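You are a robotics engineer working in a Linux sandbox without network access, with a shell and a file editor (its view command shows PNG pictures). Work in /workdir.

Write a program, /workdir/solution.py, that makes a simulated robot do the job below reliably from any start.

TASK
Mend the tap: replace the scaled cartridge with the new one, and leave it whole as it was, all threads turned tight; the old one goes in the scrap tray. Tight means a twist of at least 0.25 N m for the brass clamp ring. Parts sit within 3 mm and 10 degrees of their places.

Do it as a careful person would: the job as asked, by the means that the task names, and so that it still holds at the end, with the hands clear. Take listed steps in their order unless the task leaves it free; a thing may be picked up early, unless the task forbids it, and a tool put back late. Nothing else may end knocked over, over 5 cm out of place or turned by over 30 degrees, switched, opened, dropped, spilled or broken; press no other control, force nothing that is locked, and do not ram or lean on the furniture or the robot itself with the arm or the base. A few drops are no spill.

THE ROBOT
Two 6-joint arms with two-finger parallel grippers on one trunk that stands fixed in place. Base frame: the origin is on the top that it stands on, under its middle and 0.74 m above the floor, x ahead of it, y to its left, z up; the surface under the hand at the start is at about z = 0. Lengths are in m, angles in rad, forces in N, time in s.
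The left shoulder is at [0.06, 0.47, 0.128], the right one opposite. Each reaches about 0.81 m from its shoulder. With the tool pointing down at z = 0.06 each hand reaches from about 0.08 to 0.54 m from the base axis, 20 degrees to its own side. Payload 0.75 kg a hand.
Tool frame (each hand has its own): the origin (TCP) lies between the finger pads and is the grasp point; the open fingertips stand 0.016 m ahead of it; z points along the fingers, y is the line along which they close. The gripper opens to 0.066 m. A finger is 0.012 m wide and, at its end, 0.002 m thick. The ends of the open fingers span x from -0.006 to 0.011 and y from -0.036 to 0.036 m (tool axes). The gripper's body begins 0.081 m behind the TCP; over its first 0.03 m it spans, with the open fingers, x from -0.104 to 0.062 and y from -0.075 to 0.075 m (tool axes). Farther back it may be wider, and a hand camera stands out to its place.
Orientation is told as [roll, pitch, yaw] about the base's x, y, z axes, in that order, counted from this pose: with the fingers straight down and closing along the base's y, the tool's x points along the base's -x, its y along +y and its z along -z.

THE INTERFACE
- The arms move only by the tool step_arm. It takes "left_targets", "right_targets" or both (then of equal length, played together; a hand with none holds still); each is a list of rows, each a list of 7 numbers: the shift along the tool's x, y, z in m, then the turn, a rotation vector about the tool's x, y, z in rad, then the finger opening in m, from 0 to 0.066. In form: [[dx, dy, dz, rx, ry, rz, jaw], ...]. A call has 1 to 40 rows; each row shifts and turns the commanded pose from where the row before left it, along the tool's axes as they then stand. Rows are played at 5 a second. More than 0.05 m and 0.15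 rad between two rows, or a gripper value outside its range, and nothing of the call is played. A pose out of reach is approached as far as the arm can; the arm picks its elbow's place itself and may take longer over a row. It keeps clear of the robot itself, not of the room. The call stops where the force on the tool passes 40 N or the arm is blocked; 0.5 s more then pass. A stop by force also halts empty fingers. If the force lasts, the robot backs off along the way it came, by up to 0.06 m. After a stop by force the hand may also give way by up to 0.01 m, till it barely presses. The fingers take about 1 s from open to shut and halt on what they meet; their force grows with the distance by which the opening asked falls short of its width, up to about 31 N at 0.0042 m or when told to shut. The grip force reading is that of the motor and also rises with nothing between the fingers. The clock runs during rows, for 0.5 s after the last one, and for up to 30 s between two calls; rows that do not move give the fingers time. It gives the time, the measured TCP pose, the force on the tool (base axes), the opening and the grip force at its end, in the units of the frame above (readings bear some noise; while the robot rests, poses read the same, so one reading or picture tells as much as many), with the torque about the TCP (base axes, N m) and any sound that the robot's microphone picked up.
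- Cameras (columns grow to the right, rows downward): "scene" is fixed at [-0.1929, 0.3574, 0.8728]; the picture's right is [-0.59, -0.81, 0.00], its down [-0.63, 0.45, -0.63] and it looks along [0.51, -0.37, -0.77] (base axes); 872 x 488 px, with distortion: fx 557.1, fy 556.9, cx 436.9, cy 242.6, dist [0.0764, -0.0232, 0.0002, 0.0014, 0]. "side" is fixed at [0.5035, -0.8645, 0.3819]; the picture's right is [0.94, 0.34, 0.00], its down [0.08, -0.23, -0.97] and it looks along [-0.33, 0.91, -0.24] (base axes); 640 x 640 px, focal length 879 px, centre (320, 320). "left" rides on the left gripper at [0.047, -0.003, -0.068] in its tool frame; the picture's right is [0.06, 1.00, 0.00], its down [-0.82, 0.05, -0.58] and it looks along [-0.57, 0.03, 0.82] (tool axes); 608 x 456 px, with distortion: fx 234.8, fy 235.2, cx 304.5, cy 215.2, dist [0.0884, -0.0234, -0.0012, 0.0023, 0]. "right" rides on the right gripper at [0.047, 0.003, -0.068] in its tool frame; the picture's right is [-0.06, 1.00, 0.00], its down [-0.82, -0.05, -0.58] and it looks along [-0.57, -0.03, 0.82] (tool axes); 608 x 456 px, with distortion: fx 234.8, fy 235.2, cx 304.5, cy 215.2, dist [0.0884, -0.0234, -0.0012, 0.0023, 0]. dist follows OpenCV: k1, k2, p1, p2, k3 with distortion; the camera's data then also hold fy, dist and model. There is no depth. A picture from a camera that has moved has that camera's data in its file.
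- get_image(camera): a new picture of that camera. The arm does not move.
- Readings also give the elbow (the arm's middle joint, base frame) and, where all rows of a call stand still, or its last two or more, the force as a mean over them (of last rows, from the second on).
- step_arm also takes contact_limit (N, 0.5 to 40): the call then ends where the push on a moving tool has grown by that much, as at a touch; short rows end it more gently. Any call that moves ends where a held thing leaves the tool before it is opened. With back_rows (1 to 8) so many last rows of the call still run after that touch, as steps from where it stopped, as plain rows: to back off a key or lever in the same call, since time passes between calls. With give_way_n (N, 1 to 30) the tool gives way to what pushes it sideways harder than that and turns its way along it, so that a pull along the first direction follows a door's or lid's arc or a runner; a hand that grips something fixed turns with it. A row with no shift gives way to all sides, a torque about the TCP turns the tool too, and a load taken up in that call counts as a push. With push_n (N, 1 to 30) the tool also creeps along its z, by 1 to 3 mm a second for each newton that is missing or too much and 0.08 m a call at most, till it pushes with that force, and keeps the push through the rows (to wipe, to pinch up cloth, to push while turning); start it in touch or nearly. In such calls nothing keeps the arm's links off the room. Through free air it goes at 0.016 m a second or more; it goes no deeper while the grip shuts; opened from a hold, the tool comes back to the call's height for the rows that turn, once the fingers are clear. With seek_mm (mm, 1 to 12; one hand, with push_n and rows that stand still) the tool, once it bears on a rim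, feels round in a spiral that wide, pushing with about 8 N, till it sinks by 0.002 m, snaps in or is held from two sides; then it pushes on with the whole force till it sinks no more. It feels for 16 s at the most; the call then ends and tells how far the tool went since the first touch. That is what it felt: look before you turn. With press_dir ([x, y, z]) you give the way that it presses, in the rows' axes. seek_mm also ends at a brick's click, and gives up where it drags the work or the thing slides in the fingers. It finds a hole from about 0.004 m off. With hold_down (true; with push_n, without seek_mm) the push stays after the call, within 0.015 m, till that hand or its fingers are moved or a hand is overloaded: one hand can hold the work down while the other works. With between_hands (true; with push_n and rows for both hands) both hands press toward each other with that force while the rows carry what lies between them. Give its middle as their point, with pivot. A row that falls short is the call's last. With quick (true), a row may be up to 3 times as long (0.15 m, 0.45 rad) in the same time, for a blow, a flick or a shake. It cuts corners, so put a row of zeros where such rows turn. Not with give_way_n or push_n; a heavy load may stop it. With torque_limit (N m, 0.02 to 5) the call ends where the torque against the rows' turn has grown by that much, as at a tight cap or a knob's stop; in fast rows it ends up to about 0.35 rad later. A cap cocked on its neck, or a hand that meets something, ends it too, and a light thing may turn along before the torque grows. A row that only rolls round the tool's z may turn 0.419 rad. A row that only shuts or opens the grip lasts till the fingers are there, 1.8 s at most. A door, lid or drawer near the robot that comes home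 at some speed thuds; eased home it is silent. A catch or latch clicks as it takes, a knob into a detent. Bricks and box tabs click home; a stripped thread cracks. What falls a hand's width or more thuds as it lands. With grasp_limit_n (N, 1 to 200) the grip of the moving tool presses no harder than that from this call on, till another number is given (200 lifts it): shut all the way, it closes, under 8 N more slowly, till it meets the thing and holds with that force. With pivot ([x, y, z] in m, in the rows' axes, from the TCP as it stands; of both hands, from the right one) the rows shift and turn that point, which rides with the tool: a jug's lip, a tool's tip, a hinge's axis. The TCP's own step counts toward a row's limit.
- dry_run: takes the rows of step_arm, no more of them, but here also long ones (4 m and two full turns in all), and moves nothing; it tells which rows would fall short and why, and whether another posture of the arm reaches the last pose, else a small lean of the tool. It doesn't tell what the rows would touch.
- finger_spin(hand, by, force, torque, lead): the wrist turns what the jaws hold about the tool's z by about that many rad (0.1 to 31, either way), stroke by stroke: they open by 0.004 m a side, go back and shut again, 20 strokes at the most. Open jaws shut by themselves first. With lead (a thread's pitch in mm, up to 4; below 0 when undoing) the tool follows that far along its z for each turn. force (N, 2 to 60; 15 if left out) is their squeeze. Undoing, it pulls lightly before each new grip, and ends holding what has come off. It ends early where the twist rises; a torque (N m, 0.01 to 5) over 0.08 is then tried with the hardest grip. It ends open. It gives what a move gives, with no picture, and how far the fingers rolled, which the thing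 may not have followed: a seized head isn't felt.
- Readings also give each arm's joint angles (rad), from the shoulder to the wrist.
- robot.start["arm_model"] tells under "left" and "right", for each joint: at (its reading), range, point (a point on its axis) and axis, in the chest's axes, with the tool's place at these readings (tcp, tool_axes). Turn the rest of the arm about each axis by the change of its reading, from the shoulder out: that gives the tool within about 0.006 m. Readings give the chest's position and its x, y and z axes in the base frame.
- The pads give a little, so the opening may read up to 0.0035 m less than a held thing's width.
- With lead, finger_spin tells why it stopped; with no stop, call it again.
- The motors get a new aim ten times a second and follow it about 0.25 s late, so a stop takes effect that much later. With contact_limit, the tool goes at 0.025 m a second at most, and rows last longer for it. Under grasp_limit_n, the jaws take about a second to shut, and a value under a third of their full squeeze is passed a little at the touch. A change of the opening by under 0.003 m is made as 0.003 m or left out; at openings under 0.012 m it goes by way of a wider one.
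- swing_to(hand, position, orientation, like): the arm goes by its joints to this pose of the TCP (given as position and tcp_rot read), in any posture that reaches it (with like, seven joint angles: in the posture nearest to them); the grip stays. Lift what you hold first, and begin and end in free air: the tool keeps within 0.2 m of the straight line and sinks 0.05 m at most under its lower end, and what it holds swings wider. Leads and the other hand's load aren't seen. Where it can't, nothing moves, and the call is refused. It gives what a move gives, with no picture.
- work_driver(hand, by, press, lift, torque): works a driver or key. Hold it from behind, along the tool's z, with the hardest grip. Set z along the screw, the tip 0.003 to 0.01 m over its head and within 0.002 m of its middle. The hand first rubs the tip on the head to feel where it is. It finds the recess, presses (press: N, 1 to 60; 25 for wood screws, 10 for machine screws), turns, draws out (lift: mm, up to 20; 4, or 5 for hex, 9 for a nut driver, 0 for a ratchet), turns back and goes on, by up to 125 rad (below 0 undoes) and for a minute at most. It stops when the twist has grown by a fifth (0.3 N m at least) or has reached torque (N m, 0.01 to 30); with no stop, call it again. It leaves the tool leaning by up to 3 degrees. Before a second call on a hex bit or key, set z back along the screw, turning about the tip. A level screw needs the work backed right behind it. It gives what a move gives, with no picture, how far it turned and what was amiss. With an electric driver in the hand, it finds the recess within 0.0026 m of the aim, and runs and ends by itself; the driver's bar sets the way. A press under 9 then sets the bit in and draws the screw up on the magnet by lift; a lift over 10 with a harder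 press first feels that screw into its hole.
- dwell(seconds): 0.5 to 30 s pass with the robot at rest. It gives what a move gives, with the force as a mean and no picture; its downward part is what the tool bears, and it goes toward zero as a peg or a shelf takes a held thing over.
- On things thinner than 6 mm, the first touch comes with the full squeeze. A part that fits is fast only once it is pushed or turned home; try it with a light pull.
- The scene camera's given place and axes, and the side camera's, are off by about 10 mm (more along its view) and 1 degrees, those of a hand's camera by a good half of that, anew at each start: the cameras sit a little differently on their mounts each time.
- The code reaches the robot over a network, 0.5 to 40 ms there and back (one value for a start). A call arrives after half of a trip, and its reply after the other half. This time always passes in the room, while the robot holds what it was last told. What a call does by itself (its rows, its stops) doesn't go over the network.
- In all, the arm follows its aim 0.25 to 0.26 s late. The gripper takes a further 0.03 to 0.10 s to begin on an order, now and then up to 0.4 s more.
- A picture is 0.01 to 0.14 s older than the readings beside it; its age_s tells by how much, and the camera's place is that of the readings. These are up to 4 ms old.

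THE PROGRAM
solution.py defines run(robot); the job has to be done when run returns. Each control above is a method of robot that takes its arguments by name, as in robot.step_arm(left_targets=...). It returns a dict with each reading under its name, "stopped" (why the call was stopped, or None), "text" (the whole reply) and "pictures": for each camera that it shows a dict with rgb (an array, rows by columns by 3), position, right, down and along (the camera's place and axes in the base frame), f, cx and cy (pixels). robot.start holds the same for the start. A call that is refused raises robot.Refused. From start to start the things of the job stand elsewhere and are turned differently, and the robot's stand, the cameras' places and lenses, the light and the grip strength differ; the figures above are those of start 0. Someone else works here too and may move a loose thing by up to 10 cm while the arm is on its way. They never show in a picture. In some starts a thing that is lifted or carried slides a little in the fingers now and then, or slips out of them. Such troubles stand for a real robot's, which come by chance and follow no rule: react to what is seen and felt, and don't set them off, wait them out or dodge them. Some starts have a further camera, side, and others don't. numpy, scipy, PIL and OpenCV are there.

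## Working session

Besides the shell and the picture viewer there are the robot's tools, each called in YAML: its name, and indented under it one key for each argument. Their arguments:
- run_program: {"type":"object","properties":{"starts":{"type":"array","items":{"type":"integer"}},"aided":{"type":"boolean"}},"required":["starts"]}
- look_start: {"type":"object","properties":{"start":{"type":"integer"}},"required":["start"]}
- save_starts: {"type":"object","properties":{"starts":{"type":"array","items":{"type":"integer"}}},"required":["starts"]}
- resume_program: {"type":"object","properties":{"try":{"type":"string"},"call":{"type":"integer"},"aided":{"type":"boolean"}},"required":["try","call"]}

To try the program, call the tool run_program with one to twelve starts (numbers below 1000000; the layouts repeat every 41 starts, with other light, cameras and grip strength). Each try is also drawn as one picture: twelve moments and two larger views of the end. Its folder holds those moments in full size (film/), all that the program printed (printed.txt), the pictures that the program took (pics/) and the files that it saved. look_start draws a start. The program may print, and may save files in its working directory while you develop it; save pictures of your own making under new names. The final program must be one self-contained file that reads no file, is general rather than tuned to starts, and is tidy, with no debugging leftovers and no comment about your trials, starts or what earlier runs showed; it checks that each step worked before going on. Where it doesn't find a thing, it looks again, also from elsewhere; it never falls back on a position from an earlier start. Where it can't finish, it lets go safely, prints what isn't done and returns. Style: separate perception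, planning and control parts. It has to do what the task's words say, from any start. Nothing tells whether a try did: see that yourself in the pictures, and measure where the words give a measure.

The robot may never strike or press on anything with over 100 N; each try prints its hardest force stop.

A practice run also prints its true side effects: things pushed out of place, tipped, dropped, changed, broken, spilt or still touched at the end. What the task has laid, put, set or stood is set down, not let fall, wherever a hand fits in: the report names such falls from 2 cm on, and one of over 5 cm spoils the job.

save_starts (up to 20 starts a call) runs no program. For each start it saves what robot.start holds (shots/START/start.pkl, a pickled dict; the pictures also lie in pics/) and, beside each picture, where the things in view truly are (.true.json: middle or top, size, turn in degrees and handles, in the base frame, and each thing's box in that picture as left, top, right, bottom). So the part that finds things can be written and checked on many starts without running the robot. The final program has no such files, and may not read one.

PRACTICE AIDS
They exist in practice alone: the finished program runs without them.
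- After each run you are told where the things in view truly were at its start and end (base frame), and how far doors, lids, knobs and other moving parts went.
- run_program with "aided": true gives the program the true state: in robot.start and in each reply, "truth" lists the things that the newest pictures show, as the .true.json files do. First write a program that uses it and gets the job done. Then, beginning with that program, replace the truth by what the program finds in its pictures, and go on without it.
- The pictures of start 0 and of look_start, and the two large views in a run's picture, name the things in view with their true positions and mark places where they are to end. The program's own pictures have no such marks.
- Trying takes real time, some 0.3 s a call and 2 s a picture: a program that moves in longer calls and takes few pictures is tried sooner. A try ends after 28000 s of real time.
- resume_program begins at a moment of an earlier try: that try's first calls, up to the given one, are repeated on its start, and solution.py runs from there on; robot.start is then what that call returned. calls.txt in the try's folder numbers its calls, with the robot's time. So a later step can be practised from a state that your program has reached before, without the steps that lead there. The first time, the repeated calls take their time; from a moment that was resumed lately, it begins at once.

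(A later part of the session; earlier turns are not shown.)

```bash
cd /workdir && cat src/3*
```

```text
# ---------------------------------------------------------------------------------------------
# Perception
# ---------------------------------------------------------------------------------------------

FOUND = 0.25                                      # the least score of a true fit

Fit = namedtuple('Fit', 'pose score seen information')   # seen is the share of the outline that shows
Prior = namedtuple('Prior', 'pivot spread')   # standard deviations of a twist in the pivot's frame


def prior(pivot, shifts, turns):
    """A prior with its shifts given in mm and its turns in degrees."""
    return Prior(pivot, np.r_[np.multiply(shifts, MM), np.multiply(turns, DEG)])


def sample(image, pixels):
    """The image's values at an array of pixels that has two or three dimensions."""
    grid = np.float32(pixels).reshape(len(pixels), -1, 2)
    values = cv2.remap(image, grid, None, cv2.INTER_LINEAR, borderMode=cv2.BORDER_REPLICATE)
    return values.reshape(pixels.shape[:-1] + image.shape[2:])


def finger_points(opening, side):
    return (FINGER + opening / 2 * Y) * [1, side, 1]


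class Picture:
    """A hand camera's picture, in colours that make the table a neutral 1."""

    def __init__(self, data, pose, table_colour):
        self.pose = pose
        self.focal = np.array([data['f'], data.get('fy', data['f'])])
        self.centre = np.array([data['cx'], data['cy']])
        self.lens = np.array(data.get('dist', np.zeros(5)), float)
        self.colours = cv2.GaussianBlur(np.float32(data['rgb']) / np.float32(table_colour), (0, 0), 0.6)
        self.free = np.zeros(self.colours.shape[:2], np.uint8)
        self.free[3:-3, 3:-3] = 1

    @property
    def eye(self):
        return self.pose[:3, 3]

    def project(self, points):
        x, y, z = np.moveaxis(transform(inverse(self.pose), points), -1, 0)
        z = np.maximum(z, 0.3 * np.hypot(x, y) + 1e-6)
        x, y = x / z, y / z
        r = np.minimum(x * x + y * y, 3.2)
        k1, k2, p1, p2, k3 = self.lens
        gain = 1 + r * (k1 + r * (k2 + r * k3))
        return self.centre + self.focal * np.stack([x * gain + 2 * p1 * x * y + p2 * (r + 2 * x * x),
                                                    y * gain + 2 * p2 * x * y + p1 * (r + 2 * y * y)], -1)

    def on_level(self, pixels, height):
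        """Where the rays through these pixels meet a level plane."""
        matrix = np.array([[self.focal[0], 0, self.centre[0]], [0, self.focal[1], self.centre[1]], [0, 0, 1]])
        plane = cv2.undistortPointsIter(np.reshape(np.float64(pixels), (-1, 1, 2)), matrix, self.lens,
                                        None, None, (3, 30, 1e-9))[:, 0]
        rays = np.c_[plane, np.ones(len(plane))] @ self.pose[:3, :3].T
        return self.eye + rays * ((height - self.eye[2]) / np.minimum(rays[:, 2], -1e-3))[:, None]

    def shows(self, pixels):
        return sample(self.free, pixels) > 0

    def _blank(self, polygon, margin, filled=True):
        polygon = np.int32(np.round(polygon))
        cv2.polylines(self.free, [polygon], True, 0, 2 * margin + 1)
        if filled:
            cv2.fillPoly(self.free, [polygon], 0)

    def blank_fingers(self, tool, opening):
        for side in (-1, 1):
            back, tip, toe, face = self.project(transform(tool, finger_points(opening, side)))
            base = tip + 0.7 * (back - tip) + (0, -12 if opening < 0.03 else 0)
            self._blank([tip + 9 * (back - tip), tip, toe, toe + 4 * (face - toe),
                         self.centre + (side * 2000, 2000)], 3)
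            if opening < 0.05:
                self._blank([base, base + (side * 600, 0), base + (side * 600, 600)], 3)

    def without(self, shape, pose, margin=3):
        """The same picture with a shape blanked out; of flat solids on the table, only the rims."""
        picture = copy(self)
        picture.free = self.free.copy()
        for solid in shape:
            points = transform(pose, solid.vertices)
            picture._blank(cv2.convexHull(np.float32(self.project(points)))[:, 0], margin, points[:, 2].max() > 15 * MM)
        return picture

    def without_others(self, things, sought):
        picture = self
        for thing in things:
            if thing is not sought and thing.doubt <= CLOSE:
                picture = picture.without(thing.bulk, thing.pose)
        return picture

    def contrast(self, inner, outer, tints):
        """How well the step in colour between two pixels fits an edge with this tint."""
        step = sample(self.colours, inner) - sample(self.colours, outer)
        return np.where(tints.any(-1), dot(step, np.float32(tints)), 0.7 * norm(step))

    def edges_near(self, pixels, normals, tints, reach):
        """The offset of the best edge along each normal, and its contrast."""
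        offsets = np.arange(-reach - 0.5, reach + 0.6, 0.5)
        line = pixels[:, None] + normals[:, None] * offsets[:, None]
        along, half = (normals[:, ::-1] * [1, -1])[:, None], 0.8 * normals[:, None]
        strength = np.mean([self.contrast(line + k * along - half, line + k * along + half, tints[:, None])
                            for k in (-1, 0, 1)], 0)
        before, here, after = strength[:, :-2], strength[:, 1:-1], strength[:, 2:]
        peaks = np.where((here >= before) & (here > after), here, 0)
        best = np.arange(len(pixels)), np.argmax(np.sqrt(peaks.clip(0)) * (1 - 0.6 * (offsets[1:-1] / reach)**2), 1)
        shift = 0.25 * (before - after) / np.minimum(before - 2 * here + after, -1e-9)
        return offsets[1:-1][best[1]] + shift[best].clip(-0.5, 0.5), peaks[best]


class Matcher:
    """Fits a shape to pictures, starting from a guess of its pose."""

    def __init__(self, pictures, shape, guess, belief, tracer=outline_of):
        self.pictures, self.shape, self.guess, self.belief, self.tracer = pictures, shape, guess, belief, tracer
        self.in_pivot = inverse(belief.pivot) @ guess

    def pose(self, twist):
        return self.belief.pivot @ motion(twist) @ self.in_pivot

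    def outlines(self, twist):
        """For each picture, the outline in the pivot's frame."""
        for picture in self.pictures:
            outline = self.tracer(self.shape, transform(inverse(self.pose(twist)), picture.eye))
            if len(outline.points):
                yield picture, outline._replace(points=transform(self.in_pivot, outline.points),
                                                normals=outline.normals @ self.in_pivot[:3, :3].T)

    def pixels(self, picture, points, twist):
        return picture.project(transform(self.belief.pivot @ motion(twist), points))

    def doubt(self, twists):
        return 0.004 * np.sum((twists / self.belief.spread)**2, -1)

    def scores(self, around, steps, band):
        """How well each step from a twist fits, judged across a band along the edges."""
        total, count, expected = 0, 0, 0
        for picture, outline in self.outlines(around):
            every = slice(None, None, max(1, len(outline.points) // 60))
            across = outline.normals * np.minimum(band, outline.depths)[:, None]
            points = np.array([outline.points - across, outline.points + across])[:, every]
            pixels, slopes = jacobian(lambda step: self.pixels(picture, points, around + step), 6)
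            inner, outer = [(np.float32(steps) @ np.float32(slope.reshape(-1, 6).T)).reshape(len(steps), -1, 2)
                            + np.float32(start) for start, slope in zip(pixels, slopes)]
            shown = picture.shows(inner) & picture.shows(outer)
            total += np.sum(shown * np.tanh(4 * picture.contrast(inner, outer, outline.tints[every])), 1)
            count += shown.sum(1)
            expected += points.shape[1]
        return total / (count + 0.25 * expected + 1) - self.doubt(around + steps)

    def promise(self):
        """A quick, rough score."""
        steps = np.random.default_rng(0).normal(size=(200, 6)) * self.belief.spread
        return self.scores(np.zeros(6), steps, 5 * MM).max()

    def search(self, widest, keep):
        """Promising twists, found by sampling ever closer round the best so far."""
        random = np.random.default_rng(0)
        points = np.vstack([outline.points for _, outline in self.outlines(np.zeros(6))])
        effect = np.r_[1, 1, 1, [np.sqrt(np.mean(norm(np.cross(axis, points))**2)) for axis in np.eye(3)]]
        finest = 1.2 * min(norm(p.eye - self.guess[:3, 3]) / p.focal[0] for p in self.pictures)
        spread, twists = self.belief.spread, np.zeros((1, 6))
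        band = np.clip(0.6 * np.max(spread * effect), finest, widest)
        while True:
            count = int(np.clip(6 * np.prod(1 + 1.5 * spread * effect / band), 100, 12000 // len(twists)))
            steps = np.r_[np.zeros((1, 6)), random.normal(size=(count, 6))] * spread
            scores = np.concatenate([self.scores(around, steps, band) for around in twists])
            tried = (twists[:, None] + steps).reshape(-1, 6)[np.argsort(-scores)[:300]]
            twists = tried[:0]
            while len(tried) and len(twists) < keep:
                twists = np.r_[twists, tried[:1]]
                tried = tried[norm((tried - tried[0]) * effect) > band]
            if band <= finest:
                return twists
            spread = np.minimum(self.belief.spread, 0.7 * band / effect)
            band = max(band / 2, finest)

    def refine(self, twist):
        """Pulls the outline onto the nearest edges."""
        stiffness = np.diag(self.belief.spread**-2.0)
        for reach in (4, 3, 2, 2):
            matches, count = [], 0
            for picture, outline in self.outlines(twist):
                count += len(outline.points)
                pixels = self.pixels(picture, outline.points, twist)
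                normals = unit(self.pixels(picture, outline.points + 0.1 * MM * outline.normals, twist) - pixels)
                shown = picture.shows(pixels)
                if shown.any():
                    points, pixels, normals = outline.points[shown], pixels[shown], normals[shown]
                    offsets, strength = picture.edges_near(pixels, normals, outline.tints[shown], reach)
                    matches.append((picture, points, pixels + offsets[:, None] * normals, normals, strength))
            if not matches:
                return Fit(self.guess, 0.0, 0, 0 * stiffness)
            trust = np.tanh(np.concatenate([match[4] for match in matches]) / 0.12)
            for scale in (0.6 * reach, 0.4 * reach, 0.3 * reach):
                misses, slopes = jacobian(lambda step: np.concatenate([
                    np.sum((self.pixels(picture, points, twist + step) - targets) * normals, 1)
                    for picture, points, targets, normals, _ in matches]), 6)
                weights = trust / (1 + (misses / scale)**2)**2
                information = slopes.T @ (slopes * weights[:, None])
                twist = twist - np.linalg.solve(information + stiffness,
                                                slopes.T @ (weights * misses) + stiffness @ twist)
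        score = np.sum(trust * np.exp(-(misses / 0.9)**2)) / (len(trust) + 5)
        return Fit(self.pose(twist), score - self.doubt(twist), len(trust) / count, information)

    def fit(self, widest=6 * MM, keep=4):
        """The best fit; its score runs from about 0 to 1."""
        return best_of(map(self.refine, self.search(widest, keep)))


def best_of(fits):
    return max(fits, key=lambda fit: fit.score, default=Fit(np.eye(4), 0.0, 0, np.zeros((6, 6))))


def refit(pictures, shape, pose, pivot, shifts, turns, widest=4 * MM):
    """The best fit near a pose; the leeway is in mm and degrees, in the pivot's frame."""
    return Matcher(pictures, shape, pose, prior(pivot, shifts, turns)).fit(widest, keep=3)


def finger_outline(opening, eye):
    points, normals = [], []
    for side in (-1, 1):
        corners = finger_points(opening, side)
        for start, end, shares in ((1, 0, np.linspace(0.08, 1, 22)), (1, 2, np.linspace(0.25, 0.75, 6)),
                                   (2, 3, np.linspace(0.05, 1, 26))):
            step = corners[end] - corners[start]
            points.append(corners[start] + np.outer(shares, step))
            normal = unit(np.cross(step, points[-1] - eye))
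            normals.append(normal * np.sign(normal @ (corners[start] - corners.mean(0)))[:, None])
    count = sum(map(len, points))
    return Outline(np.vstack(points), np.vstack(normals), np.tile(DARK, (count, 1)), np.full(count, 5 * MM))


def find_mount(shots, nominal, table_colour):
    """The camera's true pose in the tool frame, from the open fingers' silhouette."""
    backlit = dict(shots[0], rgb=np.percentile([shot['rgb'] for shot in shots], 70, axis=0))
    fit = Matcher([Picture(backlit, nominal, table_colour)], OPEN, np.eye(4),
                  prior(nominal, (6, 6, 6), (0.5, 0.5, 0.5)), finger_outline).fit(3 * MM, keep=6)
    return inverse(fit.pose) @ nominal, fit.score


def find_table_colour(shots):
    """The commonest light, greyish colour in the part of the pictures beyond the fingertips."""
    pixels = np.float32([shot['rgb'][:len(shot['rgb']) // 3:3, ::3] for shot in shots]).reshape(-1, 3)
    pixels = pixels[(pixels.min(1) > 60) & (pixels.max(1) < 252)]
    hues = np.log(pixels[:, [0, 2]] / pixels[:, [1]])
    centre = np.median(hues, 0)
    for reach in (0.15, 0.1, 0.06, 0.04):
        alike = norm(hues - centre) < reach
        centre = np.median(hues[alike], 0) if alike.any() else centre
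    return np.median(pixels[alike] if alike.any() else pixels, 0)


def spots(picture, tint, count=25):
    """The pixels and strengths of small spots of a colour."""
    channel = picture.colours @ np.float32(tint)
    blobs = np.max([cv2.GaussianBlur(channel, (0, 0), size) - cv2.GaussianBlur(channel, (0, 0), 2.2 * size)
                    for size in (1.4, 2.8)], 0)
    rows, columns = np.nonzero((blobs == cv2.dilate(blobs, np.ones((7, 7)))) & (blobs > 0.012) & (picture.free > 0))
    best = np.argsort(-blobs[rows, columns])[:count]
    return np.c_[columns, rows][best], blobs[rows, columns][best]


def dot_pairs(picture, height, count=3):
    """Level poses at which the lever's red and blue dot may lie, the likeliest first."""
    (reds, red_strength), (blues, blue_strength) = spots(picture, RED), spots(picture, BLUE)
    if not len(reds) or not len(blues):
        return []
    reds, blues = picture.on_level(reds, height)[:, None], picture.on_level(blues, height)[None]
    merit = np.minimum.outer(red_strength, blue_strength) * np.exp(-((norm(reds - blues) - DOT_SPACING) / (4 * MM))**2)
    best = np.unravel_index(np.argsort(-merit, axis=None)[:count], merit.shape)
    return [upright(middle, np.arctan2(span[1], span[0]))
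            for middle, span, value in zip((reds + blues)[best] / 2, (blues - reds)[best], merit[best]) if value > 0.008]


def sight_tap(picture):
    """The whole tap in a picture whose pose may be off by some degrees."""
    return best_of(Matcher([picture], WHOLE_TAP, dots @ frame(-DOTS_ON_TAP), prior(dots, (4, 4, 6), (3, 3, 6))).fit(8 * MM)
< truncated lines 284-298 >
...ap's pose that explain the sightings."""
    spread = np.r_[np.multiply((1.5, 0.4, 0.4, 3, 3, 3, 0.4, 0.4, 0.3), DEG), 0.4 * MM, 0.4 * MM, 0.4 * MM, 1, 1, 1]

    def unpack(state):
        return (state[:6], frame(state[9:12]) @ turn(state[6:9], FINGER[1, 2] * Z) @ mount,
                tap @ upright((*state[12:14], 0), state[14]))

    def misses(state):
        offsets, camera, stand = unpack(state)
        dots = stand @ frame(DOTS_ON_TAP)
        return np.concatenate([
            seen.weight @ twist_of(inverse(kinematics.forward(seen.joints + offsets) @ camera @ seen.tap_in_camera) @ dots)
            for seen in sightings])

    state = np.zeros(len(spread))
    for scale in (1e4, 300, 100, 30, 10, 6, 6):
        miss, slopes = jacobian(lambda step: misses(state + step), len(state))
        errors = np.sum(miss.reshape(-1, 6)**2, 1)
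        weights = np.repeat(1 / (1 + errors / scale), 6)
        state -= np.linalg.solve(slopes.T @ (slopes * weights[:, None]) + np.diag(spread**-2),
                                 slopes.T @ (weights * miss) + state / spread**2)
    return (*unpack(state), np.sum(errors < 25))


def align(kinematics, taps):
    """The waists' offsets at which both arms see the tap in one place, and how far it stays apart."""
    def turned_taps(angles):
        return [turn(arm.axes[0] * angle, arm.points[0]) @ tap for arm, angle, tap in zip(kinematics, angles, taps)]

    def misses(angles):
        first, second = turned_taps(angles)
        return np.r_[twist_of(inverse(first) @ second)[[0, 1, 5]] / (MM, MM, 0.4 * DEG), angles / (1.5 * DEG)]

    miss, slopes = jacobian(misses, 2)
    angles = -np.linalg.lstsq(slopes, miss, rcond=None)[0]
    return angles, turned_taps(angles), norm(misses(angles))


def mosaic(pictures, measure, height=0.0):
    """For each cell at this height, the sum of a measure over the pictures that show it, and their count."""
    total, count, points = 0, 0, GRID + height * Z
    for picture in pictures:
        pixels = picture.project(points)
        shown = picture.shows(pixels) & (norm((points - picture.eye)[..., :2]) < 1.3 * picture.eye[2])
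        total, count = total + shown * sample(np.float32(measure(picture)), pixels), count + shown
    return total, count


def smooth(picture):
    grey = cv2.GaussianBlur(np.log(picture.colours.mean(-1) + 0.1), (0, 0), 0.8)
    return cv2.erode(np.uint8(np.hypot(cv2.Sobel(grey, -1, 1, 0), cv2.Sobel(grey, -1, 0, 1)) < 0.28), None) > 0


def like_table(picture):
    grey = np.maximum(picture.colours.mean(-1), 0.05)
    return smooth(picture) & (grey > 0.45) & (cv2.blur(norm(picture.colours / grey[..., None] - 1), (5, 5)) < 0.11)


def clear_table(pictures, things):
    """The cells that are bare table or are taken up by one of these things."""
    votes, count = mosaic(pictures, like_table)
    clear = (votes >= 1.5) & (votes >= 0.6 * count)
    for thing in things:
        points = transform(thing.pose, thing.skin)
        clear |= widened(footprint(points), 0.012 + 0.25 * points[:, 2].max()) > 0
    _, labels, stats, _ = cv2.connectedComponentsWithStats(np.uint8(depth_in(clear) > 0.015))
    return widened(labels == 1 + np.argmax(stats[1:, cv2.CC_STAT_AREA]), 0.016) > 0


def places_by_colour(pictures, thing, region, count=4):
    """Places in the region where the pictures show a patch of the thing's size and colour."""
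    total, views = map(np.float32, mosaic(pictures, lambda picture: (picture.colours - 1) @ np.float32(thing.tint), thing.middle[2]))
    inner, outer = (cv2.GaussianBlur(total, (0, 0), size) / (cv2.GaussianBlur(views, (0, 0), size) + 0.2)
                    for size in np.multiply((0.6, 1.5), thing.radius / CELL))
    patch = inner - outer
    peaks = region & (patch == widened(patch, 0.7 * thing.radius))
    return GRID[peaks][np.argsort(-patch[peaks])[:count]]


def edge_maps(picture, reach):
    """For twelve directions, how clearly an edge that faces that way passes within reach of each pixel."""
    right, down = (cv2.Sobel(picture.colours, -1, *order, scale=1 / 8) for order in ((1, 0), (0, 1)))
    tensor = dot(right, right) - dot(down, down) + 2j * dot(right, down)
    strength, facing = np.tanh(np.sqrt(np.abs(tensor)) / 0.035) * picture.free, np.angle(tensor) / 2
    near = cv2.getStructuringElement(cv2.MORPH_ELLIPSE, (2 * reach + 1, 2 * reach + 1))
    maps = np.array([cv2.dilate(np.float32(strength * np.cos(facing - angle)**12), near)
                     for angle in np.arange(12) * np.pi / 12])
    return (maps - 0.6 * maps.mean(0) - 0.12) * picture.free


def edge_scores(picture, maps, shape, pose, shifts):
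    """How well the shape's outline meets edges, for each of some small shifts of its pose."""
    outline = outline_of(shape, transform(inverse(pose), picture.eye))
    outline = outline.only(slice(None, None, len(outline.points) // 40 + 1))
    points = transform(pose, outline.points)
    across = picture.project(transform(pose, outline.points + 0.1 * MM * outline.normals)) - picture.project(points)
    facing = np.int32(np.round(np.arctan2(across[:, 1], across[:, 0]) * 12 / np.pi)) % 12
    columns, rows = np.moveaxis(np.int32(picture.project(points + shifts[:, None]) + 0.5), -1, 0)
    return maps[facing, rows.clip(0, maps.shape[1] - 1), columns.clip(0, maps.shape[2] - 1)].mean(1)


def poses_by_edges(pictures, part, cells, floor, count=16):
    """Distinct poses, resting on one of these cells, at which the part's outline meets most edges."""
    rests = [part.resting(attitude) for attitude in part.attitudes()]
    places, tiles = GRID[cells] + np.outer(floor[cells], Z), np.argwhere(cells) // 30 @ [len(GRID), 1]
    total, views = np.zeros((len(rests), len(places))), np.zeros(len(places))
    for picture in pictures:
        maps = edge_maps(picture, max(1, round(2.2 * MM * picture.focal[0] / picture.eye[2])))
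        shown = picture.shows(picture.project(GRID + part.radius * Z))[cells]
        views += shown
        for tile in np.unique(tiles[shown]):
            chosen = np.flatnonzero(shown & (tiles == tile))
            middle = places[chosen].mean(0)
            total[:, chosen] += [edge_scores(picture, maps, part.shape, frame(middle) @ rest, places[chosen] - middle)
                                 for rest in rests]
    scores, axes, poses = total / (views + 1.5), np.array(rests)[:, :3, 2], []
    while len(poses) < count and scores.max(initial=0) > 0:
        rest, place = np.unravel_index(np.argmax(scores), scores.shape)
        poses.append(frame(places[place]) @ rests[rest])
        near = norm(places - places[place]) < 10 * MM
        scores[:, near] *= 0.85 * (axes @ axes[rest] < 0.75)[:, None]
    return poses


def best_views(pictures, points, count=3):
    """The pictures that show most of these points, from closest by."""
    shares = {picture: picture.shows(picture.project(points)).mean() for picture in pictures}
    showing = [picture for picture in pictures if shares[picture] > 0.3]
    return sorted(showing, key=lambda picture: norm(picture.eye - points.mean(0)) / shares[picture]**2)[:count]


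def merit(fit):
    """The fit's score with the unseen share of its outline counted as a poor match."""
    return fit.seen * fit.score + (1 - fit.seen) * 0.15


def climb(pictures, thing, fit):
    """Fits again and again from the last fit, as long as that gets better."""
    for _ in range(5):
        again = refit(pictures, thing.shape, fit.pose, frame(transform(fit.pose, thing.heart)), *np.multiply(thing.leeway, 0.6))
        if merit(again) < merit(fit) + 0.01:
            break
        fit = again
    return fit


def fits_from(pictures, thing, guesses):
    """The few best fits that grow out of many rough guesses; one that dips into the table scores less."""
    matchers = []
    for guess in guesses:
        showing = best_views(pictures, transform(guess, thing.skin[::len(thing.skin) // 60]))
        if len(showing) > 1:
            matchers.append(Matcher(showing, thing.shape, guess, prior(frame(transform(guess, thing.heart)), *thing.leeway)))
    rough = [(matcher.pictures, matcher.fit(keep=2)) for matcher in sorted(matchers, key=Matcher.promise)[-16:]]
    rough.sort(key=lambda pair: -merit(pair[1]))
    fits = []
    while rough and len(fits) < 4:
        showing, fit = rough[0]
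        rough = [pair for pair in rough if np.abs(transform(pair[1].pose - fit.pose, thing.middle + [[0, 0, 0], 0.01 * Z])).max() > 3 * MM]
        fit = climb(showing, thing, fit)
        sunk = max(-transform(fit.pose, thing.skin)[:, 2].min() - 4 * MM, 0)
        fits.append(fit._replace(score=merit(fit) - 10 * sunk))
    return fits


def rummage(pictures, thing, region):
    """The best fit of a coloured thing anywhere in the region."""
    places, rests = places_by_colour(pictures, thing, region), map(thing.resting, thing.attitudes())
    return best_of(fits_from(pictures, thing, [frame(place) @ rest for place, rest in product(places, rests)]))


def rummage_on_table(pictures, part, region, floor):
    """The best fit of a part that has come to rest in any way anywhere in the region."""
    def grounded(fit):
        points = transform(fit.pose, part.skin)
        return fit._replace(score=fit.score - 10 * max(np.min(points[:, 2] - floor[cells_of(points)]) - 4 * MM, 0))

    votes, count = mosaic(pictures, like_table, 10 * MM)
    cells = region & (widened(votes < 0.6 * count, part.radius) > 0)
    return best_of(map(grounded, fits_from(pictures, part, poses_by_edges(pictures, part, cells, floor))))


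def covered_score(pictures, bench, part, pose):
    """How well the tap's edges show where the part, in this pose, would hide them."""
    tap = bench.tap.pose
    cover = placed(part.shape, inverse(tap) @ pose)

    def covered(shape, eye):
        outline = outline_of(shape, eye)
        return outline.only(np.any([solid.hides(outline.points, eye) for solid in cover], 0))

    return Matcher(pictures, bench.tap_shape(), tap, prior(tap, (1.5, 1.5, 1), (0.1, 0.1, 0.5)), covered).refine(np.zeros(6)).score


def rummage_on_tap(pictures, bench, part):
    """The best fit of a part that has fallen back onto the tap and may hang askew."""
    guesses = [raised(bench.seat(part), height) @ frame(part.middle) @ attitude @ frame(-part.middle)
               for height in np.arange(0, part.entry + 20 * MM, 10 * MM)
               for attitude in part.attitudes() if lean_of(attitude) < 65 * DEG]
    return best_of(fit for fit in fits_from(pictures, part, guesses)
                   if transform(fit.pose, part.middle)[2] > transform(part.seat, part.middle)[2] - 4 * MM
                   and fit.score > covered_score(pictures, bench, part, fit.pose))


def locate(pictures, bench, thing, region):
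    """The best fit of a thing in a region, among the other things."""
    pictures_without = [picture.without_others(bench.things, thing) for picture in pictures]
    if thing not in bench.parts:
        return rummage(pictures_without, thing, region)
    fits = [rummage_on_table(pictures_without, thing, region, bench.floor())]
    if region[cells_of(bench.tap.pose[:3, 3])]:
        fits.append(rummage_on_tap(pictures, bench, thing))
    return best_of(fits)


def levelled(pose, point, height=0.0):
    """The upright pose at this height that has a point of its axis where the given pose has it."""
    return upright(transform(pose, point) * [1, 1, 0] + height * Z, yaw_of(pose))


def refit_in_place(pictures, bench, thing, pose):
    """A thing that lies in this pose, though it may have shifted a little; the tap with the parts on it."""
    if thing is not bench.tap:
        return refit(pictures, thing.shape, pose, frame(transform(pose, thing.middle)), (3, 3, 1), (0.7, 0.7, 2))
    shape = bench.tap_shape()
    top = (max(solid.vertices[:, 2].max() for solid in shape) - 10 * MM) * Z
    guess = levelled(pose, top)
    return refit(pictures, shape, guess, guess @ frame(top), (2.5, 2.5, 1), (0.4, 0.4, 1.5))


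def refit_offered(pictures, part):
    """A part that the other hand holds out."""
    return refit(pictures, part.shape, part.pose, frame(part.centre), (3, 3, 3), (2, 2, 2))


def refit_held(picture, part, tool):
    """The part in the fingers, where it was gripped or else where it has slid to."""
    pivot = tool @ frame(PINCH)
    kept = refit([picture], part.shape, part.pose, pivot, (1, 1, 1), (0.5, 1, 1.5), 2 * MM)
    slid = refit([picture], part.shape, part.pose, pivot, (4, 1, 5), (1, 8, 5))
    return slid if slid.score > kept.score + 0.05 else kept


def blueness(picture, pixels):
    red, _, blue = np.moveaxis(sample(picture.colours, pixels), -1, 0)
    return np.clip(4 * (blue - red) / (blue + red + 1e-6), 0, 1)


def is_blue(pictures, part, pose):
    """Whether the part's body looks blue, which tells the two cartridges apart."""
    body = transform(pose, 0.85 * part.shape[0].vertices + 0.15 * part.middle)
    return np.mean([blueness(picture, picture.project(body)) for picture in pictures]) > 0.4


def lug_angle(pictures, part, pose):
    """The turn about its axis that brings the lug onto the blue bump in a cartridge's silhouette."""
    angles = np.arange(0, 360, 4) * DEG
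    probes = np.array([[(19.5 * np.cos(a), 19.5 * np.sin(a), z) for z in range(21, 36, 2)] for a in angles]) * MM
    evidence = 0
    for picture in pictures:
        seen = refit([picture], part.shape[:2], pose, pose @ frame(part.middle), (1.5, 1.5, 1), (1, 1, 0.1), 2 * MM).pose
        pixels = picture.project(transform(seen, probes))
        evidence += np.mean(picture.without(part.shape[:3], seen, 0).shows(pixels) * (blueness(picture, pixels) - 0.5), 1)
    return angles[np.argmax(sum(np.roll(evidence, shift) for shift in range(-2, 3)))]


def refit_part(pictures, part, guess):
    """The exact pose of a part, with the new cartridge's lug."""
    fit = refit(pictures, part.shape, guess, guess @ frame(part.middle), (4, 4, 4), (5, 5, 4), 5 * MM)
    if part.tint is BLUE:
        pose = fit.pose @ turn(lug_angle(pictures, part, fit.pose) * Z)
        fit = refit(pictures, part.shape, pose, pose @ frame(part.middle), (1, 1, 1), (1, 1, 6), 2 * MM)
    if lean_of(fit.pose) < 3 * DEG:
        return fit._replace(pose=levelled(fit.pose, part.middle, fit.pose[2, 3]))
    return fit


def study(pictures, bench, thing):
    """The exact pose of a thing that lies roughly where it is believed to, from close pictures taken round it."""
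    if thing not in bench.parts:
        rough = best_of(fits_from(pictures, thing, [thing.pose]))
        return refit_in_place(pictures, bench, thing, rough.pose) if rough.score > FOUND else rough
    rough = locate(pictures, bench, thing, norm((GRID - thing.centre)[..., :2]) < 0.03 + 0.09 * thing.is_long * bench.clear)
    if rough.score < FOUND or (thing is bench.old and is_blue(pictures, thing, rough.pose)):
        return best_of([])
    return refit_part(pictures, thing, rough.pose)
```

```bash
cd /workdir && cat dev/rec.sh dev/trace.py dev/raw.py dev/b.sh; ls runs | tail -14; ls runs/029_start106
```

```text
#!/bin/bash
# recovery-related lines of a run: rec.sh RUN [from] [to]
awk -v a=${2:-0} -v b=${3:-99999} '{n=substr($1,2)+0} n>=a && n<=b' /workdir/runs/$1/dev.txt | grep -v "press F\|roll \|rummage\|plan \|pinch\|refit_in_place\|refit_held\|HEARD\|put_aside\|set_down\|PRACTICE" | sed 's/  */ /g; s/ [0-9.]*s$//' | cut -c1-190


# ---- development tracing ----
import pickle, time, os, builtins
class Spy:
    def __init__(s, robot, replay=None, n=0):
        s.robot = robot; s.Refused = robot.Refused; s.log = []; s.truth = {}; s.replay = []; s.start = robot.start
        if replay:
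            old = pickle.load(open(replay + '/log.pkl', 'rb')); s.start = old[0][2]; s.replay = old[1:n + 1]
        s.last = {}; s.keep('start', {}, s.start)
    def keep(s, name, args, r):
        if isinstance(r, dict):
            if name == 'step_arm' or name == 'swing_to': r = {k: v for k, v in r.items() if k != 'pictures'}
            s.last.update(r)
            for t in r.get('truth') or []: s.truth[t['name']] = dict(t, at=len(s.log))
        s.log.append((name, args, r))
    def __getattr__(s, name):
        def call(**args):
            if s.replay:
                n, a, r = s.replay.pop(0); assert n == name, (n, name, len(s.log))
            else:
                try: r = getattr(s.robot, name)(**args)
                except s.Refused as e: r = str(e)
            s.keep(name, args, r)
            if isinstance(r, str): say('REFUSED', name, r); raise s.Refused(r)
            if r.get('stopped') or 'out of reach' in r.get('text', ''): say('STOP', name, (r.get('stopped') or '')[:90], [l[:150] for l in r['text'].split('\n') if 'reach' in l])
            if r.get('heard'): say('HEARD', r['heard'])
            return r
        return call
    def save(s): pickle.dump(s.log, open('log.pkl', 'wb')); pickle.dump(CASES, open('cases.pkl', 'wb'))
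CASES = []; SPY = [None]; DEPTH = [0]; G = {}; RESUME = ()
def say(*a):
    with open('dev.txt', 'a') as f: builtins.print('#%d' % (len(SPY[0].log) - 1), ' ' * DEPTH[0], *a, file=f)
def print(*a): builtins.print('#%d' % (len(SPY[0].log) - 1), *a); say('PRINT', *a)
NAMES = {'tap': 'spare basin tap', 'scrap tray': 'scrap tray', 'board': 'cartridge board', 'lever': 'chrome lever', 'dome': 'chrome dome', 'clamp ring': 'brass clamp ring', 'scaled cartridge': 'scaled cartridge', 'new cartridge': 'new cartridge'}
def tr(thing, pose=None):
    t = SPY[0].truth.get(NAMES[thing.name]); pose = thing.pose if pose is None else pose
    if not t or pose is None: return ''
    c = transform(pose, (thing.skin.min(0) + thing.skin.max(0)) / 2) if thing.name != 'tap' else transform(pose, np.array([0, -0.02, 0.055]))
    return '| true@%d %s d=%s yaw %s tilt %s' % (t['at'], t['centre'], ((c - t['centre']) * 1000).round().astype(int), t.get('yaw'), t.get('tilt'))
def show(a):
    return a.name if isinstance(a, Thing) else a.side if isinstance(a, Arm) else '%.4g' % a if isinstance(a, (int, float)) else '.'
def wrap(cls, name, after=None, enter=True):
    f = getattr(cls, name)
    def g(s, *a, **k):
        if enter: say(name, *map(show, a), 't=%d' % SPY[0].last['time'])
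        DEPTH[0] += 1
        try: r = f(s, *a, **k)
        finally: DEPTH[0] -= 1
        if after: after(s, r, *a, **k)
        return r
    setattr(cls, name, g)
for n in 'take_off scrap fit fit_ring _slide_on _leave_on_tap _unscrew _screw_down _tighten'.split(): wrap(Fitter, n)
for n in 'park put_aside set_down _hand_over'.split(): wrap(Porter, n)
for n in '_search _study'.split(): wrap(Scout, n)
_plan_pick = plan_pick
def plan_pick(k, relief, part, *a):
    t0 = time.process_time(); p = _plan_pick(k, relief, part, *a); L = lambda T: np.degrees(lean_of(T @ p.grip.pose @ HAND_DOWN))
    say(' plan', part.name, 'LR'[int(k.shoulder[1] < 0)], 'none' if p.grip is None else '%.2f w %.0f lean %d roll %d; standing lean %d' % (p.cost, p.grip.width * 1000, L(part.pose), np.degrees(k.inverse(part.pose @ p.grip.pose)[5]), L(np.eye(4))), '%.1fs' % (time.process_time() - t0))
    return p
def rel(a):
    b = G['bench']; return 'in tap ' + fmt(inverse(b.seat(a.load)) @ a.load.pose) if a.load else 'z %.1f' % (a.pose[2, 3] * 1000)
wrap(Arm, 'press', lambda a, r, pose, force=np.zeros(3), **k: say(' press F=%g' % force[2], rel(a), 'w', a.opening, 'Fz', SPY[0].last[a.side + '_ft_force'][2]), False)
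wrap(Arm, 'roll', lambda a, r, angle, *x, **k: say(' roll %.1f' % np.degrees(angle), 'at %.1f' % np.degrees(a.rolled), 'M', a.twist, rel(a), 'w', a.opening), False)
wrap(Arm, 'pinch', lambda a, r, part: say(' pinch', part.name, a.opening, 'force', SPY[0].last[a.side + '_finger_force']), False)
wrap(Scout, '_calibrate', lambda s, r, arm, *a: say('calibrated', arm.side, np.degrees(arm.offsets).round(1), len(a[1]) - 6, 'views', tr(s.bench.tap, r)), False)
_fall = Part.fall
def fall(s): say('FALL', s.name, 'from', s.centre.round(3), 'in tap', fmt(inverse(G['bench'].seat(s)) @ s.pose)); _fall(s)
Part.fall = fall
_shoot, _picture = Arm.shoot, Arm.picture
def shoot(s):
    shot = _shoot(s); shot.data['call'] = len(SPY[0].log) - 1
    return shot
def picture(s, shot):
    p = _picture(s, shot); p.origin = dict(call=shot.data['call'], side=s.side, pose=p.pose, colour=s.table_colour, tool=s.kinematics.forward(shot.reading + s.offsets), opening=shot.opening)
    return p
Arm.shoot, Arm.picture = shoot, picture
def record(name, P, thing, args, fit):
    b = G['bench']
    CASES.append(dict(kind=name, call=len(SPY[0].log) - 1, pictures=[dict(p.origin, free=np.packbits(p.free)) for p in P], thing=thing.name, args=[np.packbits(a) if isinstance(a, np.ndarray) and a.dtype == bool else a for a in args if not isinstance(a, (Thing, Bench))],
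        poses={t.name: t.pose for t in b.things}, riders=[t.name for t in b.riders], clear=np.packbits(b.clear), truth=dict(SPY[0].truth), pose=fit.pose, score=fit.score))
def snap(name, pictures, shape, pose):
    if SPY[0].replay: return
    ims = [overlay(p, [(shape, pose, (0, 0, 255))], True, 360) for p in pictures[:4]]
    if ims: cv2.imwrite('%03d_%s.jpg' % (len(SPY[0].log) - 1, name.replace(' ', '_')), np.hstack(ims))
def wrapf(name, thing_of):
    f = globals()[name]
    def g(pictures, *a, **k):
        thing = thing_of(*a); t0 = time.process_time(); fit = f(pictures, *a, **k)
        d = '' if thing.pose is None else 'moved %s yaw %.1f tilt %.1f' % (((transform(fit.pose, thing.middle) - thing.centre) * 1000).round(1), np.degrees(yaw_of(inverse(thing.pose) @ fit.pose)), np.degrees(lean_of(inverse(thing.pose) @ fit.pose)))
        say(' ' + name, thing.name, '%.2f' % fit.score, d, 'lean %.1f yaw %.1f' % (np.degrees(lean_of(fit.pose)), np.degrees(yaw_of(fit.pose))), tr(thing, fit.pose), '%.1fs' % (time.process_time() - t0))
        P = [pictures] if isinstance(pictures, Picture) else pictures
        record(name, P, thing, a, fit)
        if not name.startswith('rummage') or thing.pose is None: snap(name + '_' + thing.name, best_views(P, transform(fit.pose, thing.skin[::9])) if len(P) > 3 else P, G['bench'].tap_shape() if thing.name == 'tap' else thing.shape, fit.pose)
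        return fit
    globals()[name] = g
for n in 'refit_held refit_offered rummage rummage_on_table'.split(): wrapf(n, lambda thing, *a: thing)
for n in 'locate rummage_on_tap study refit_in_place'.split(): wrapf(n, lambda b, thing, *a: thing)
wrap(Bench, '__init__', lambda b, r: G.update(bench=b), False)
wrap(Team, '__init__', lambda b, r, *a: G.update(team=b), False)
_run = run
def run(robot):
    spy = SPY[0] = Spy(robot, *RESUME)
    try: _run(spy)
    except Exception:
        import traceback; say(traceback.format_exc()); builtins.print(traceback.format_exc()[-600:])
    finally: spy.save()
"""raw.py RUN side a b [text]"""
import pickle,sys
L=pickle.load(open(f'/workdir/runs/{sys.argv[1]}/log.pkl','rb')); s=sys.argv[2]
for i in range(int(sys.argv[3]),int(sys.argv[4])+1):
    n,a,r=L[i]
    if isinstance(r,str): print(i,n,r[:200]); continue
    if s+'_position' in r:
        print(i,n,len(a.get(s+'_targets',[])),r[s+'_position'],'F',r[s+'_ft_force'],'M',r[s+'_moment'],'w',r[s+'_width'],[(t['name'][-9:],t['centre'],t.get('tilt')) for t in r.get('truth') or [] if any(k in t['name'] for k in sys.argv[5:])])
        if r.get('stopped'): print('    ',r['stopped'][:700])
#!/bin/bash
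# build the traced program; extra files are appended
cd /workdir && python dev/mk.py src/6_task.py dev/dbg.py dev/trace.py "$@"
028_start10
028_start7
029_start100
029_start101
029_start102
029_start103
029_start104
029_start105
029_start106
029_start107
029_start108
029_start109
029_start110
029_start111
072_rummage_board.jpg
072_rummage_new_cartridge.jpg
072_rummage_scrap_tray.jpg
075_refit_in_place_tap.jpg
078_refit_in_place_tap.jpg
089_refit_held_lever.jpg
097_refit_in_place_lever.jpg
101_refit_in_place_tap.jpg
107_refit_in_place_tap.jpg
123_refit_held_dome.jpg
132_refit_in_place_dome.jpg
136_refit_in_place_tap.jpg
141_refit_in_place_tap.jpg
174_refit_held_clamp_ring.jpg
183_refit_in_place_clamp_ring.jpg
195_refit_in_place_scrap_tray.jpg
195_study_scrap_tray.jpg
199_refit_in_place_tap.jpg
205_refit_in_place_tap.jpg
222_refit_held_scaled_cartridge.jpg
222_refit_in_place_scrap_tray.jpg
230_refit_in_place_scaled_cartridge.jpg
244_locate_new_cartridge.jpg
244_study_new_cartridge.jpg
247_refit_in_place_new_cartridge.jpg
253_refit_in_place_new_cartridge.jpg
259_refit_held_new_cartridge.jpg
259_refit_in_place_tap.jpg
286_refit_in_place_tap.jpg
292_refit_in_place_clamp_ring.jpg
294_refit_in_place_clamp_ring.jpg
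303_refit_held_clamp_ring.jpg
303_refit_in_place_tap.jpg
320_refit_in_place_tap.jpg
323_refit_in_place_tap.jpg
326_refit_in_place_tap.jpg
369_refit_in_place_tap.jpg
373_refit_in_place_tap.jpg
408_refit_in_place_tap.jpg
408_study_tap.jpg
411_refit_in_place_tap.jpg
414_refit_in_place_tap.jpg
452_refit_in_place_dome.jpg
455_refit_in_place_dome.jpg
461_refit_held_dome.jpg
461_refit_in_place_tap.jpg
482_refit_in_place_tap.jpg
485_refit_in_place_lever.jpg
491_refit_in_place_lever.jpg
497_refit_held_lever.jpg
497_refit_in_place_tap.jpg
517_refit_in_place_tap.jpg
calls.txt
cases.pkl
dev.txt
film
film.png
log.pkl
pics
printed.txt
solution.py
```

```bash
cd /workdir && cat > dev/seg.sh <<'E'
#!/bin/bash
# seg.sh RUN from to : all trace lines
awk -v a=${2:-0} -v b=${3:-99999} '{n=substr($1,2)+0} n>=a && n<=b' /workdir/runs/$1/dev.txt | sed 's/  */ /g; s/ [0-9.]*s$//' | cut -c1-${4:-170}
E
chmod +x dev/seg.sh; dev/seg.sh 029_start106 286 450
```

```text
#286 refit_in_place tap 0.62 moved [-0.1 -0.1 -0.2] yaw 0.2 tilt 0.3 lean 0.2 yaw -112.3 | true@286 [0.27, -0.004, 0.055] d=[-3 3 -1] yaw -113.0 tilt 0
#286 fit_ring t=471
#286 _slide_on clamp ring t=471
#286 plan clamp ring L none
#286 plan clamp ring R 0.82 w 50 lean 0 roll 80; standing lean 0
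#292 refit_in_place clamp ring 0.50 moved [-1. -0.4 1.2] yaw -0.2 tilt 1.1 lean 0.9 yaw 29.9 | true@292 [0.287, -0.449, 0.012] d=[ 2 2 -1] yaw -117.0 tilt 0
#294 refit_in_place clamp ring 0.53 moved [-0.1 1.2 0.6] yaw -0.0 tilt 0.8 lean 0.1 yaw 29.9 | true@294 [0.287, -0.449, 0.012] d=[2 3 0] yaw -117.0 tilt 0
#298 pinch clamp ring 0.049 force 28.9
#303 refit_held clamp ring 0.59 moved [-0.8 0.4 -4.8] yaw -1.2 tilt 4.8 lean 4.9 yaw -113.3 | true@303 [0.25, 0.016, 0.179] d=[-4 2 0] yaw 97.0 tilt 6
#303 refit_in_place tap 0.65 moved [-0.6 -0.7 0.1] yaw 0.3 tilt 0.1 lean 0.3 yaw -112.0 | true@303 [0.27, -0.004, 0.055] d=[-4 2 0] yaw -113.0 tilt 0
#311 press F=-0 in tap [[ 1. -0.5 13.6] mm, lean [-0. -0.1], yaw 0.0] w 0.0486 Fz 4.9
#312 press F=-0 in tap [[ 0.2 -0.6 11.9] mm, lean [ 0.2 -0. ], yaw -0.1] w 0.0486 Fz 4.3
#313 press F=-0 in tap [[ 0.1 0.3 11.2] mm, lean [ 0.2 -0.1], yaw -0.2] w 0.0486 Fz 5.4
#314 press F=-4 in tap [[0.4 0.4 7.4] mm, lean [ 0.1 -0.2], yaw -0.2] w 0.0486 Fz 5.6
#315 press F=-0 in tap [[0. 0. 6.7] mm, lean [ 0.3 -0.1], yaw -0.2] w 0.0486 Fz 5.4
#315 _leave_on_tap right t=517
#320 refit_in_place tap 0.61 moved [ 0.2 -0.4 -0.3] yaw 0.1 tilt 0.3 lean 0.5 yaw -111.9 | true@320 [0.27, -0.004, 0.055] d=[-4 1 -1] yaw -113.0 tilt 0
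#320 _screw_down t=522
#323 refit_in_place tap 0.55 moved [0. 0.2 0.3] yaw -0.1 tilt 0.3 lean 0.3 yaw -112.0 | true@323 [0.27, -0.004, 0.055] d=[-4 2 0] yaw -113.0 tilt 0
#326 refit_in_place tap 0.41 moved [-0.1 -0.2 -0.3] yaw 0.1 tilt 0.0 lean 0.3 yaw -111.8 | true@326 [0.27, -0.004, 0.055] d=[-4 1 -1] yaw -113.0 tilt 0
#328 pinch clamp ring 0.0496 force 28.8
#329 press F=-3 z 129.8 w 0.0496 Fz 12.5
#331 roll -324.0 at -161.9 M 0.05 z 128.4 w 0.0496
#334 roll 323.9 at 161.4 M -0.01 z 129.8 w 0.0656
#337 pinch clamp ring 0.05 force 28.7
#338 press F=-3 z 129.2 w 0.05 Fz 12.8
#340 roll -324.0 at -161.1 M 0.05 z 128.0 w 0.05
#343 roll 322.9 at 161.3 M 0.01 z 131.6 w 0.066
#348 pinch clamp ring 0.0493 force 28.6
#349 press F=-3 z 126.3 w 0.0493 Fz 13.8
#351 roll -324.0 at -160.9 M 0.08 z 124.6 w 0.0493
#354 roll 323.0 at 161.9 M -0.02 z 124.7 w 0.066
#360 pinch clamp ring 0.0486 force 28.5
#361 press F=-3 z 125.6 w 0.0486 Fz 4.5
#362 STOP step_arm stopped in row 23 (right hand): the torque grew by the amount asked; the commanded pose is []
#363 roll -324.0 at 41.8 M 0.01 z 124.9 w 0.0486
#366 _unscrew t=616
#369 refit_in_place tap 0.56 moved [ 0.5 1.2 -0.2] yaw -0.2 tilt 0.4 lean 0.2 yaw -112.1 | true@369 [0.27, -0.004, 0.055] d=[-3 3 -1] yaw -113.0 tilt 0
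#373 refit_in_place tap 0.43 moved [ 0.4 -1.4 -1.4] yaw -0.2 tilt 0.4 lean 0.5 yaw -112.2 | true@373 [0.27, -0.004, 0.055] d=[-3 2 -3] yaw -113.0 tilt 0
#376 pinch clamp ring 0.0493 force 28.8
#377 roll 324.0 at 161.0 M -0.04 z 122.3 w 0.049
#380 roll -323.5 at -161.8 M 0.04 z 122.3 w 0.066
#382 pinch clamp ring 0.05 force 28.9
#383 roll 324.0 at 161.3 M 0.0 z 123.1 w 0.05
#385 pinch clamp ring 0.05 force 28.4
#386 press F=0 in tap [[0.6 1. 4.9] mm, lean [ 0. -0.2], yaw -0.3] w 0.05 Fz -20.0
#387 press F=4 in tap [[1.6 1.1 6.1] mm, lean [-0.2 -0.2], yaw -0.3] w 0.0496 Fz -16.1
#388 press F=4 in tap [[1.5 1.2 6.1] mm, lean [-0.2 -0.2], yaw -0.4] w 0.0496 Fz -19.7
#389 press F=8 in tap [[1.5 1.4 6.5] mm, lean [-0.2 -0.2], yaw -0.4] w 0.0496 Fz -22.6
#390 press F=0 in tap [[1. 1.8 6.1] mm, lean [ 0.2 -0.2], yaw -0.5] w 0.0496 Fz 8.2
#393 PRINT Trouble: the clamp ring does not come off.
#393 fit_ring t=657
#393 _study tap t=657
#408 refit_in_place tap 0.59 moved [-0.2 -1.6 2. ] yaw -1.0 tilt 0.7 lean 0.3 yaw -113.2 | true@408 [0.27, -0.006, 0.055] d=[-3 2 0] yaw -114.0 tilt 0
#408 study tap 0.59 moved [-0.2 -1.6 2. ] yaw -1.0 tilt 0.7 lean 0.3 yaw -113.2 | true@408 [0.27, -0.006, 0.055] d=[-3 2 0] yaw -114.0 tilt 0
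#408 _screw_down t=685
#411 refit_in_place tap 0.55 moved [ 0. -0.2 -0.1] yaw -0.1 tilt 0.3 lean 0.3 yaw -113.3 | true@411 [0.27, -0.006, 0.055] d=[-3 2 0] yaw -114.0 tilt 0
#414 refit_in_place tap 0.41 moved [-0.1 0.2 0. ] yaw 0.1 tilt 0.2 lean 0.2 yaw -113.1 | true@414 [0.27, -0.006, 0.055] d=[-3 2 0] yaw -114.0 tilt 0
#416 pinch clamp ring 0.05 force 28.6
#417 press F=-3 z 126.4 w 0.05 Fz 4.9
#419 roll -324.0 at -161.0 M 0.11 z 125.2 w 0.05
#422 roll 323.0 at 161.8 M 0.01 z 126.6 w 0.066
#425 pinch clamp ring 0.049 force 28.8
#426 press F=-3 z 128.0 w 0.049 Fz -0.9
#428 roll -324.0 at -160.3 M 0.26 z 126.8 w 0.0486
#431 roll 322.3 at 162.0 M 0.01 z 128.7 w 0.0656
#435 pinch clamp ring 0.049 force 29.0
#436 press F=-3 z 125.4 w 0.049 Fz 3.7
#437 STOP step_arm stopped in row 3 (right hand): the torque grew by the amount asked; the commanded pose is []
#438 roll -324.0 at 156.7 M 0.02 z 125.3 w 0.0486
#438 _tighten right t=744
#441 roll -156.8 at 0.7 M 0.03 z 123.4 w 0.0656
#444 pinch clamp ring 0.0496 force 28.7
#445 roll -1.5 at -0.0 M 0.41 z 121.5 w 0.0496
#446 roll -1.5 at -0.0 M 0.81 z 121.5 w 0.0496
#449 fit dome t=756
#449 _slide_on dome t=756
#449 plan dome L none
#449 plan dome R 0.60 w 58 lean 0 roll -1; standing lean 0
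```

```bash
cd /workdir && dev/seg.sh 029_start108 195 245; echo; dev/seg.sh 029_start109 380 410; echo;  dev/seg.sh 029_start110 378 402
```

```text
#205 refit_in_place scrap tray 0.80 moved [0.6 0.1 0.2] yaw -0.1 tilt 0.2 lean 0.2 yaw 115.4 | true@205 [0.247, -0.23, 0.018] d=[-6 1 -1] yaw -63.0 tilt 0
#205 study scrap tray 0.80 moved [0.6 0.1 0.2] yaw -0.1 tilt 0.2 lean 0.2 yaw 115.4 | true@205 [0.247, -0.23, 0.018] d=[-6 1 -1] yaw -63.0 tilt 0
#205 plan scaled cartridge L 4.25 w 35 lean 39 roll -95; standing lean 40
#205 plan scaled cartridge R 0.19 w 35 lean 0 roll -75; standing lean 0
#209 refit_in_place tap 0.54 moved [-0.8 2.4 -0.8] yaw -1.0 tilt 0.2 lean 0.1 yaw -60.2 | true@209 [0.19, 0.059, 0.055] d=[-2 1 -1] yaw -59.0 tilt 0
#215 refit_in_place tap 0.47 moved [-0.3 0.1 0.6] yaw -0.0 tilt 0.0 lean 0.1 yaw -60.3 | true@215 [0.19, 0.059, 0.055] d=[-2 1 0] yaw -59.0 tilt 0
#222 PRINT Trouble: the fingers missed the scaled cartridge.
#225 scrap scaled cartridge t=374
#225 _study tap t=374
#241 refit_in_place tap 0.62 moved [ 1. -2.4 0.2] yaw 1.0 tilt 0.5 lean 0.5 yaw -59.3 | true@241 [0.19, 0.059, 0.055] d=[-1 -1 0] yaw -59.0 tilt 0
#241 study tap 0.62 moved [ 1. -2.4 0.2] yaw 1.0 tilt 0.5 lean 0.5 yaw -59.3 | true@241 [0.19, 0.059, 0.055] d=[-1 -1 0] yaw -59.0 tilt 0
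#241 _search scaled cartridge 0.14 . t=407

#380 roll -1.5 at -6.0 M 0.36 z 122.1 w 0.0488
#381 roll -1.5 at -7.4 M 0.4 z 122.1 w 0.0488
#382 roll -1.5 at -8.6 M 0.44 z 122.1 w 0.0486
#383 roll -1.5 at -9.7 M 0.46 z 122.1 w 0.0486
#384 roll -1.5 at -11.0 M 0.58 z 122.1 w 0.0486
#385 roll -1.5 at -12.5 M 0.64 z 122.1 w 0.0486
#388 fit dome t=624
#388 _slide_on dome t=624
#388 plan dome L 0.60 w 58 lean 0 roll -6; standing lean 0
#388 plan dome R none
#391 refit_in_place dome 0.03 moved [ 4.7 -4.4 0.6] yaw 0.1 tilt 0.1 lean 0.2 yaw -89.6 | true@391 [0.136, 0.288, 0.019] d=[-43 -55 -2] yaw -91.0 tilt 0
#391 PRINT Trouble: the dome is not where it was.
#392 fit dome t=631
#392 _slide_on dome t=631
#392 _study tap t=631
#407 refit_in_place tap 0.66 moved [-0.5 1.3 -0.5] yaw -0.1 tilt 0.3 lean 0.2 yaw -75.1 | true@407 [0.202, 0.018, 0.055] d=[ 1 1 -1] yaw -76.0 tilt 0
#407 study tap 0.66 moved [-0.5 1.3 -0.5] yaw -0.1 tilt 0.3 lean 0.2 yaw -75.1 | true@407 [0.202, 0.018, 0.055] d=[ 1 1 -1] yaw -76.0 tilt 0
#407 _study dome t=654

#378 roll -1.5 at -11.8 M 0.37 z 121.6 w 0.0487
#379 roll -1.5 at -12.7 M 0.55 z 121.6 w 0.0485
#380 roll -1.5 at -13.8 M 0.64 z 121.6 w 0.0485
#383 fit dome t=616
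#383 _slide_on dome t=616
#383 plan dome L 0.60 w 58 lean 0 roll 4; standing lean 0
#383 plan dome R none
#386 refit_in_place dome 0.08 moved [-1.5 -1.5 0.1] yaw 0.1 tilt 0.1 lean 0.4 yaw -59.8 | true@386 [0.066, 0.163, 0.019] d=[36 63 -1] yaw -62.0 tilt 0
#386 PRINT Trouble: the dome is not where it was.
#387 fit dome t=622
#387 _slide_on dome t=622
#387 _study tap t=622
#401 refit_in_place tap 0.67 moved [-0.3 -0.4 -0.9] yaw 0.1 tilt 0.6 lean 0.1 yaw -59.5 | true@401 [0.234, 0.017, 0.055] d=[-5 0 -1] yaw -60.0 tilt 0
#401 study tap 0.67 moved [-0.3 -0.4 -0.9] yaw 0.1 tilt 0.6 lean 0.1 yaw -59.5 | true@401 [0.234, 0.017, 0.055] d=[-5 0 -1] yaw -60.0 tilt 0
#401 _study dome t=645
```

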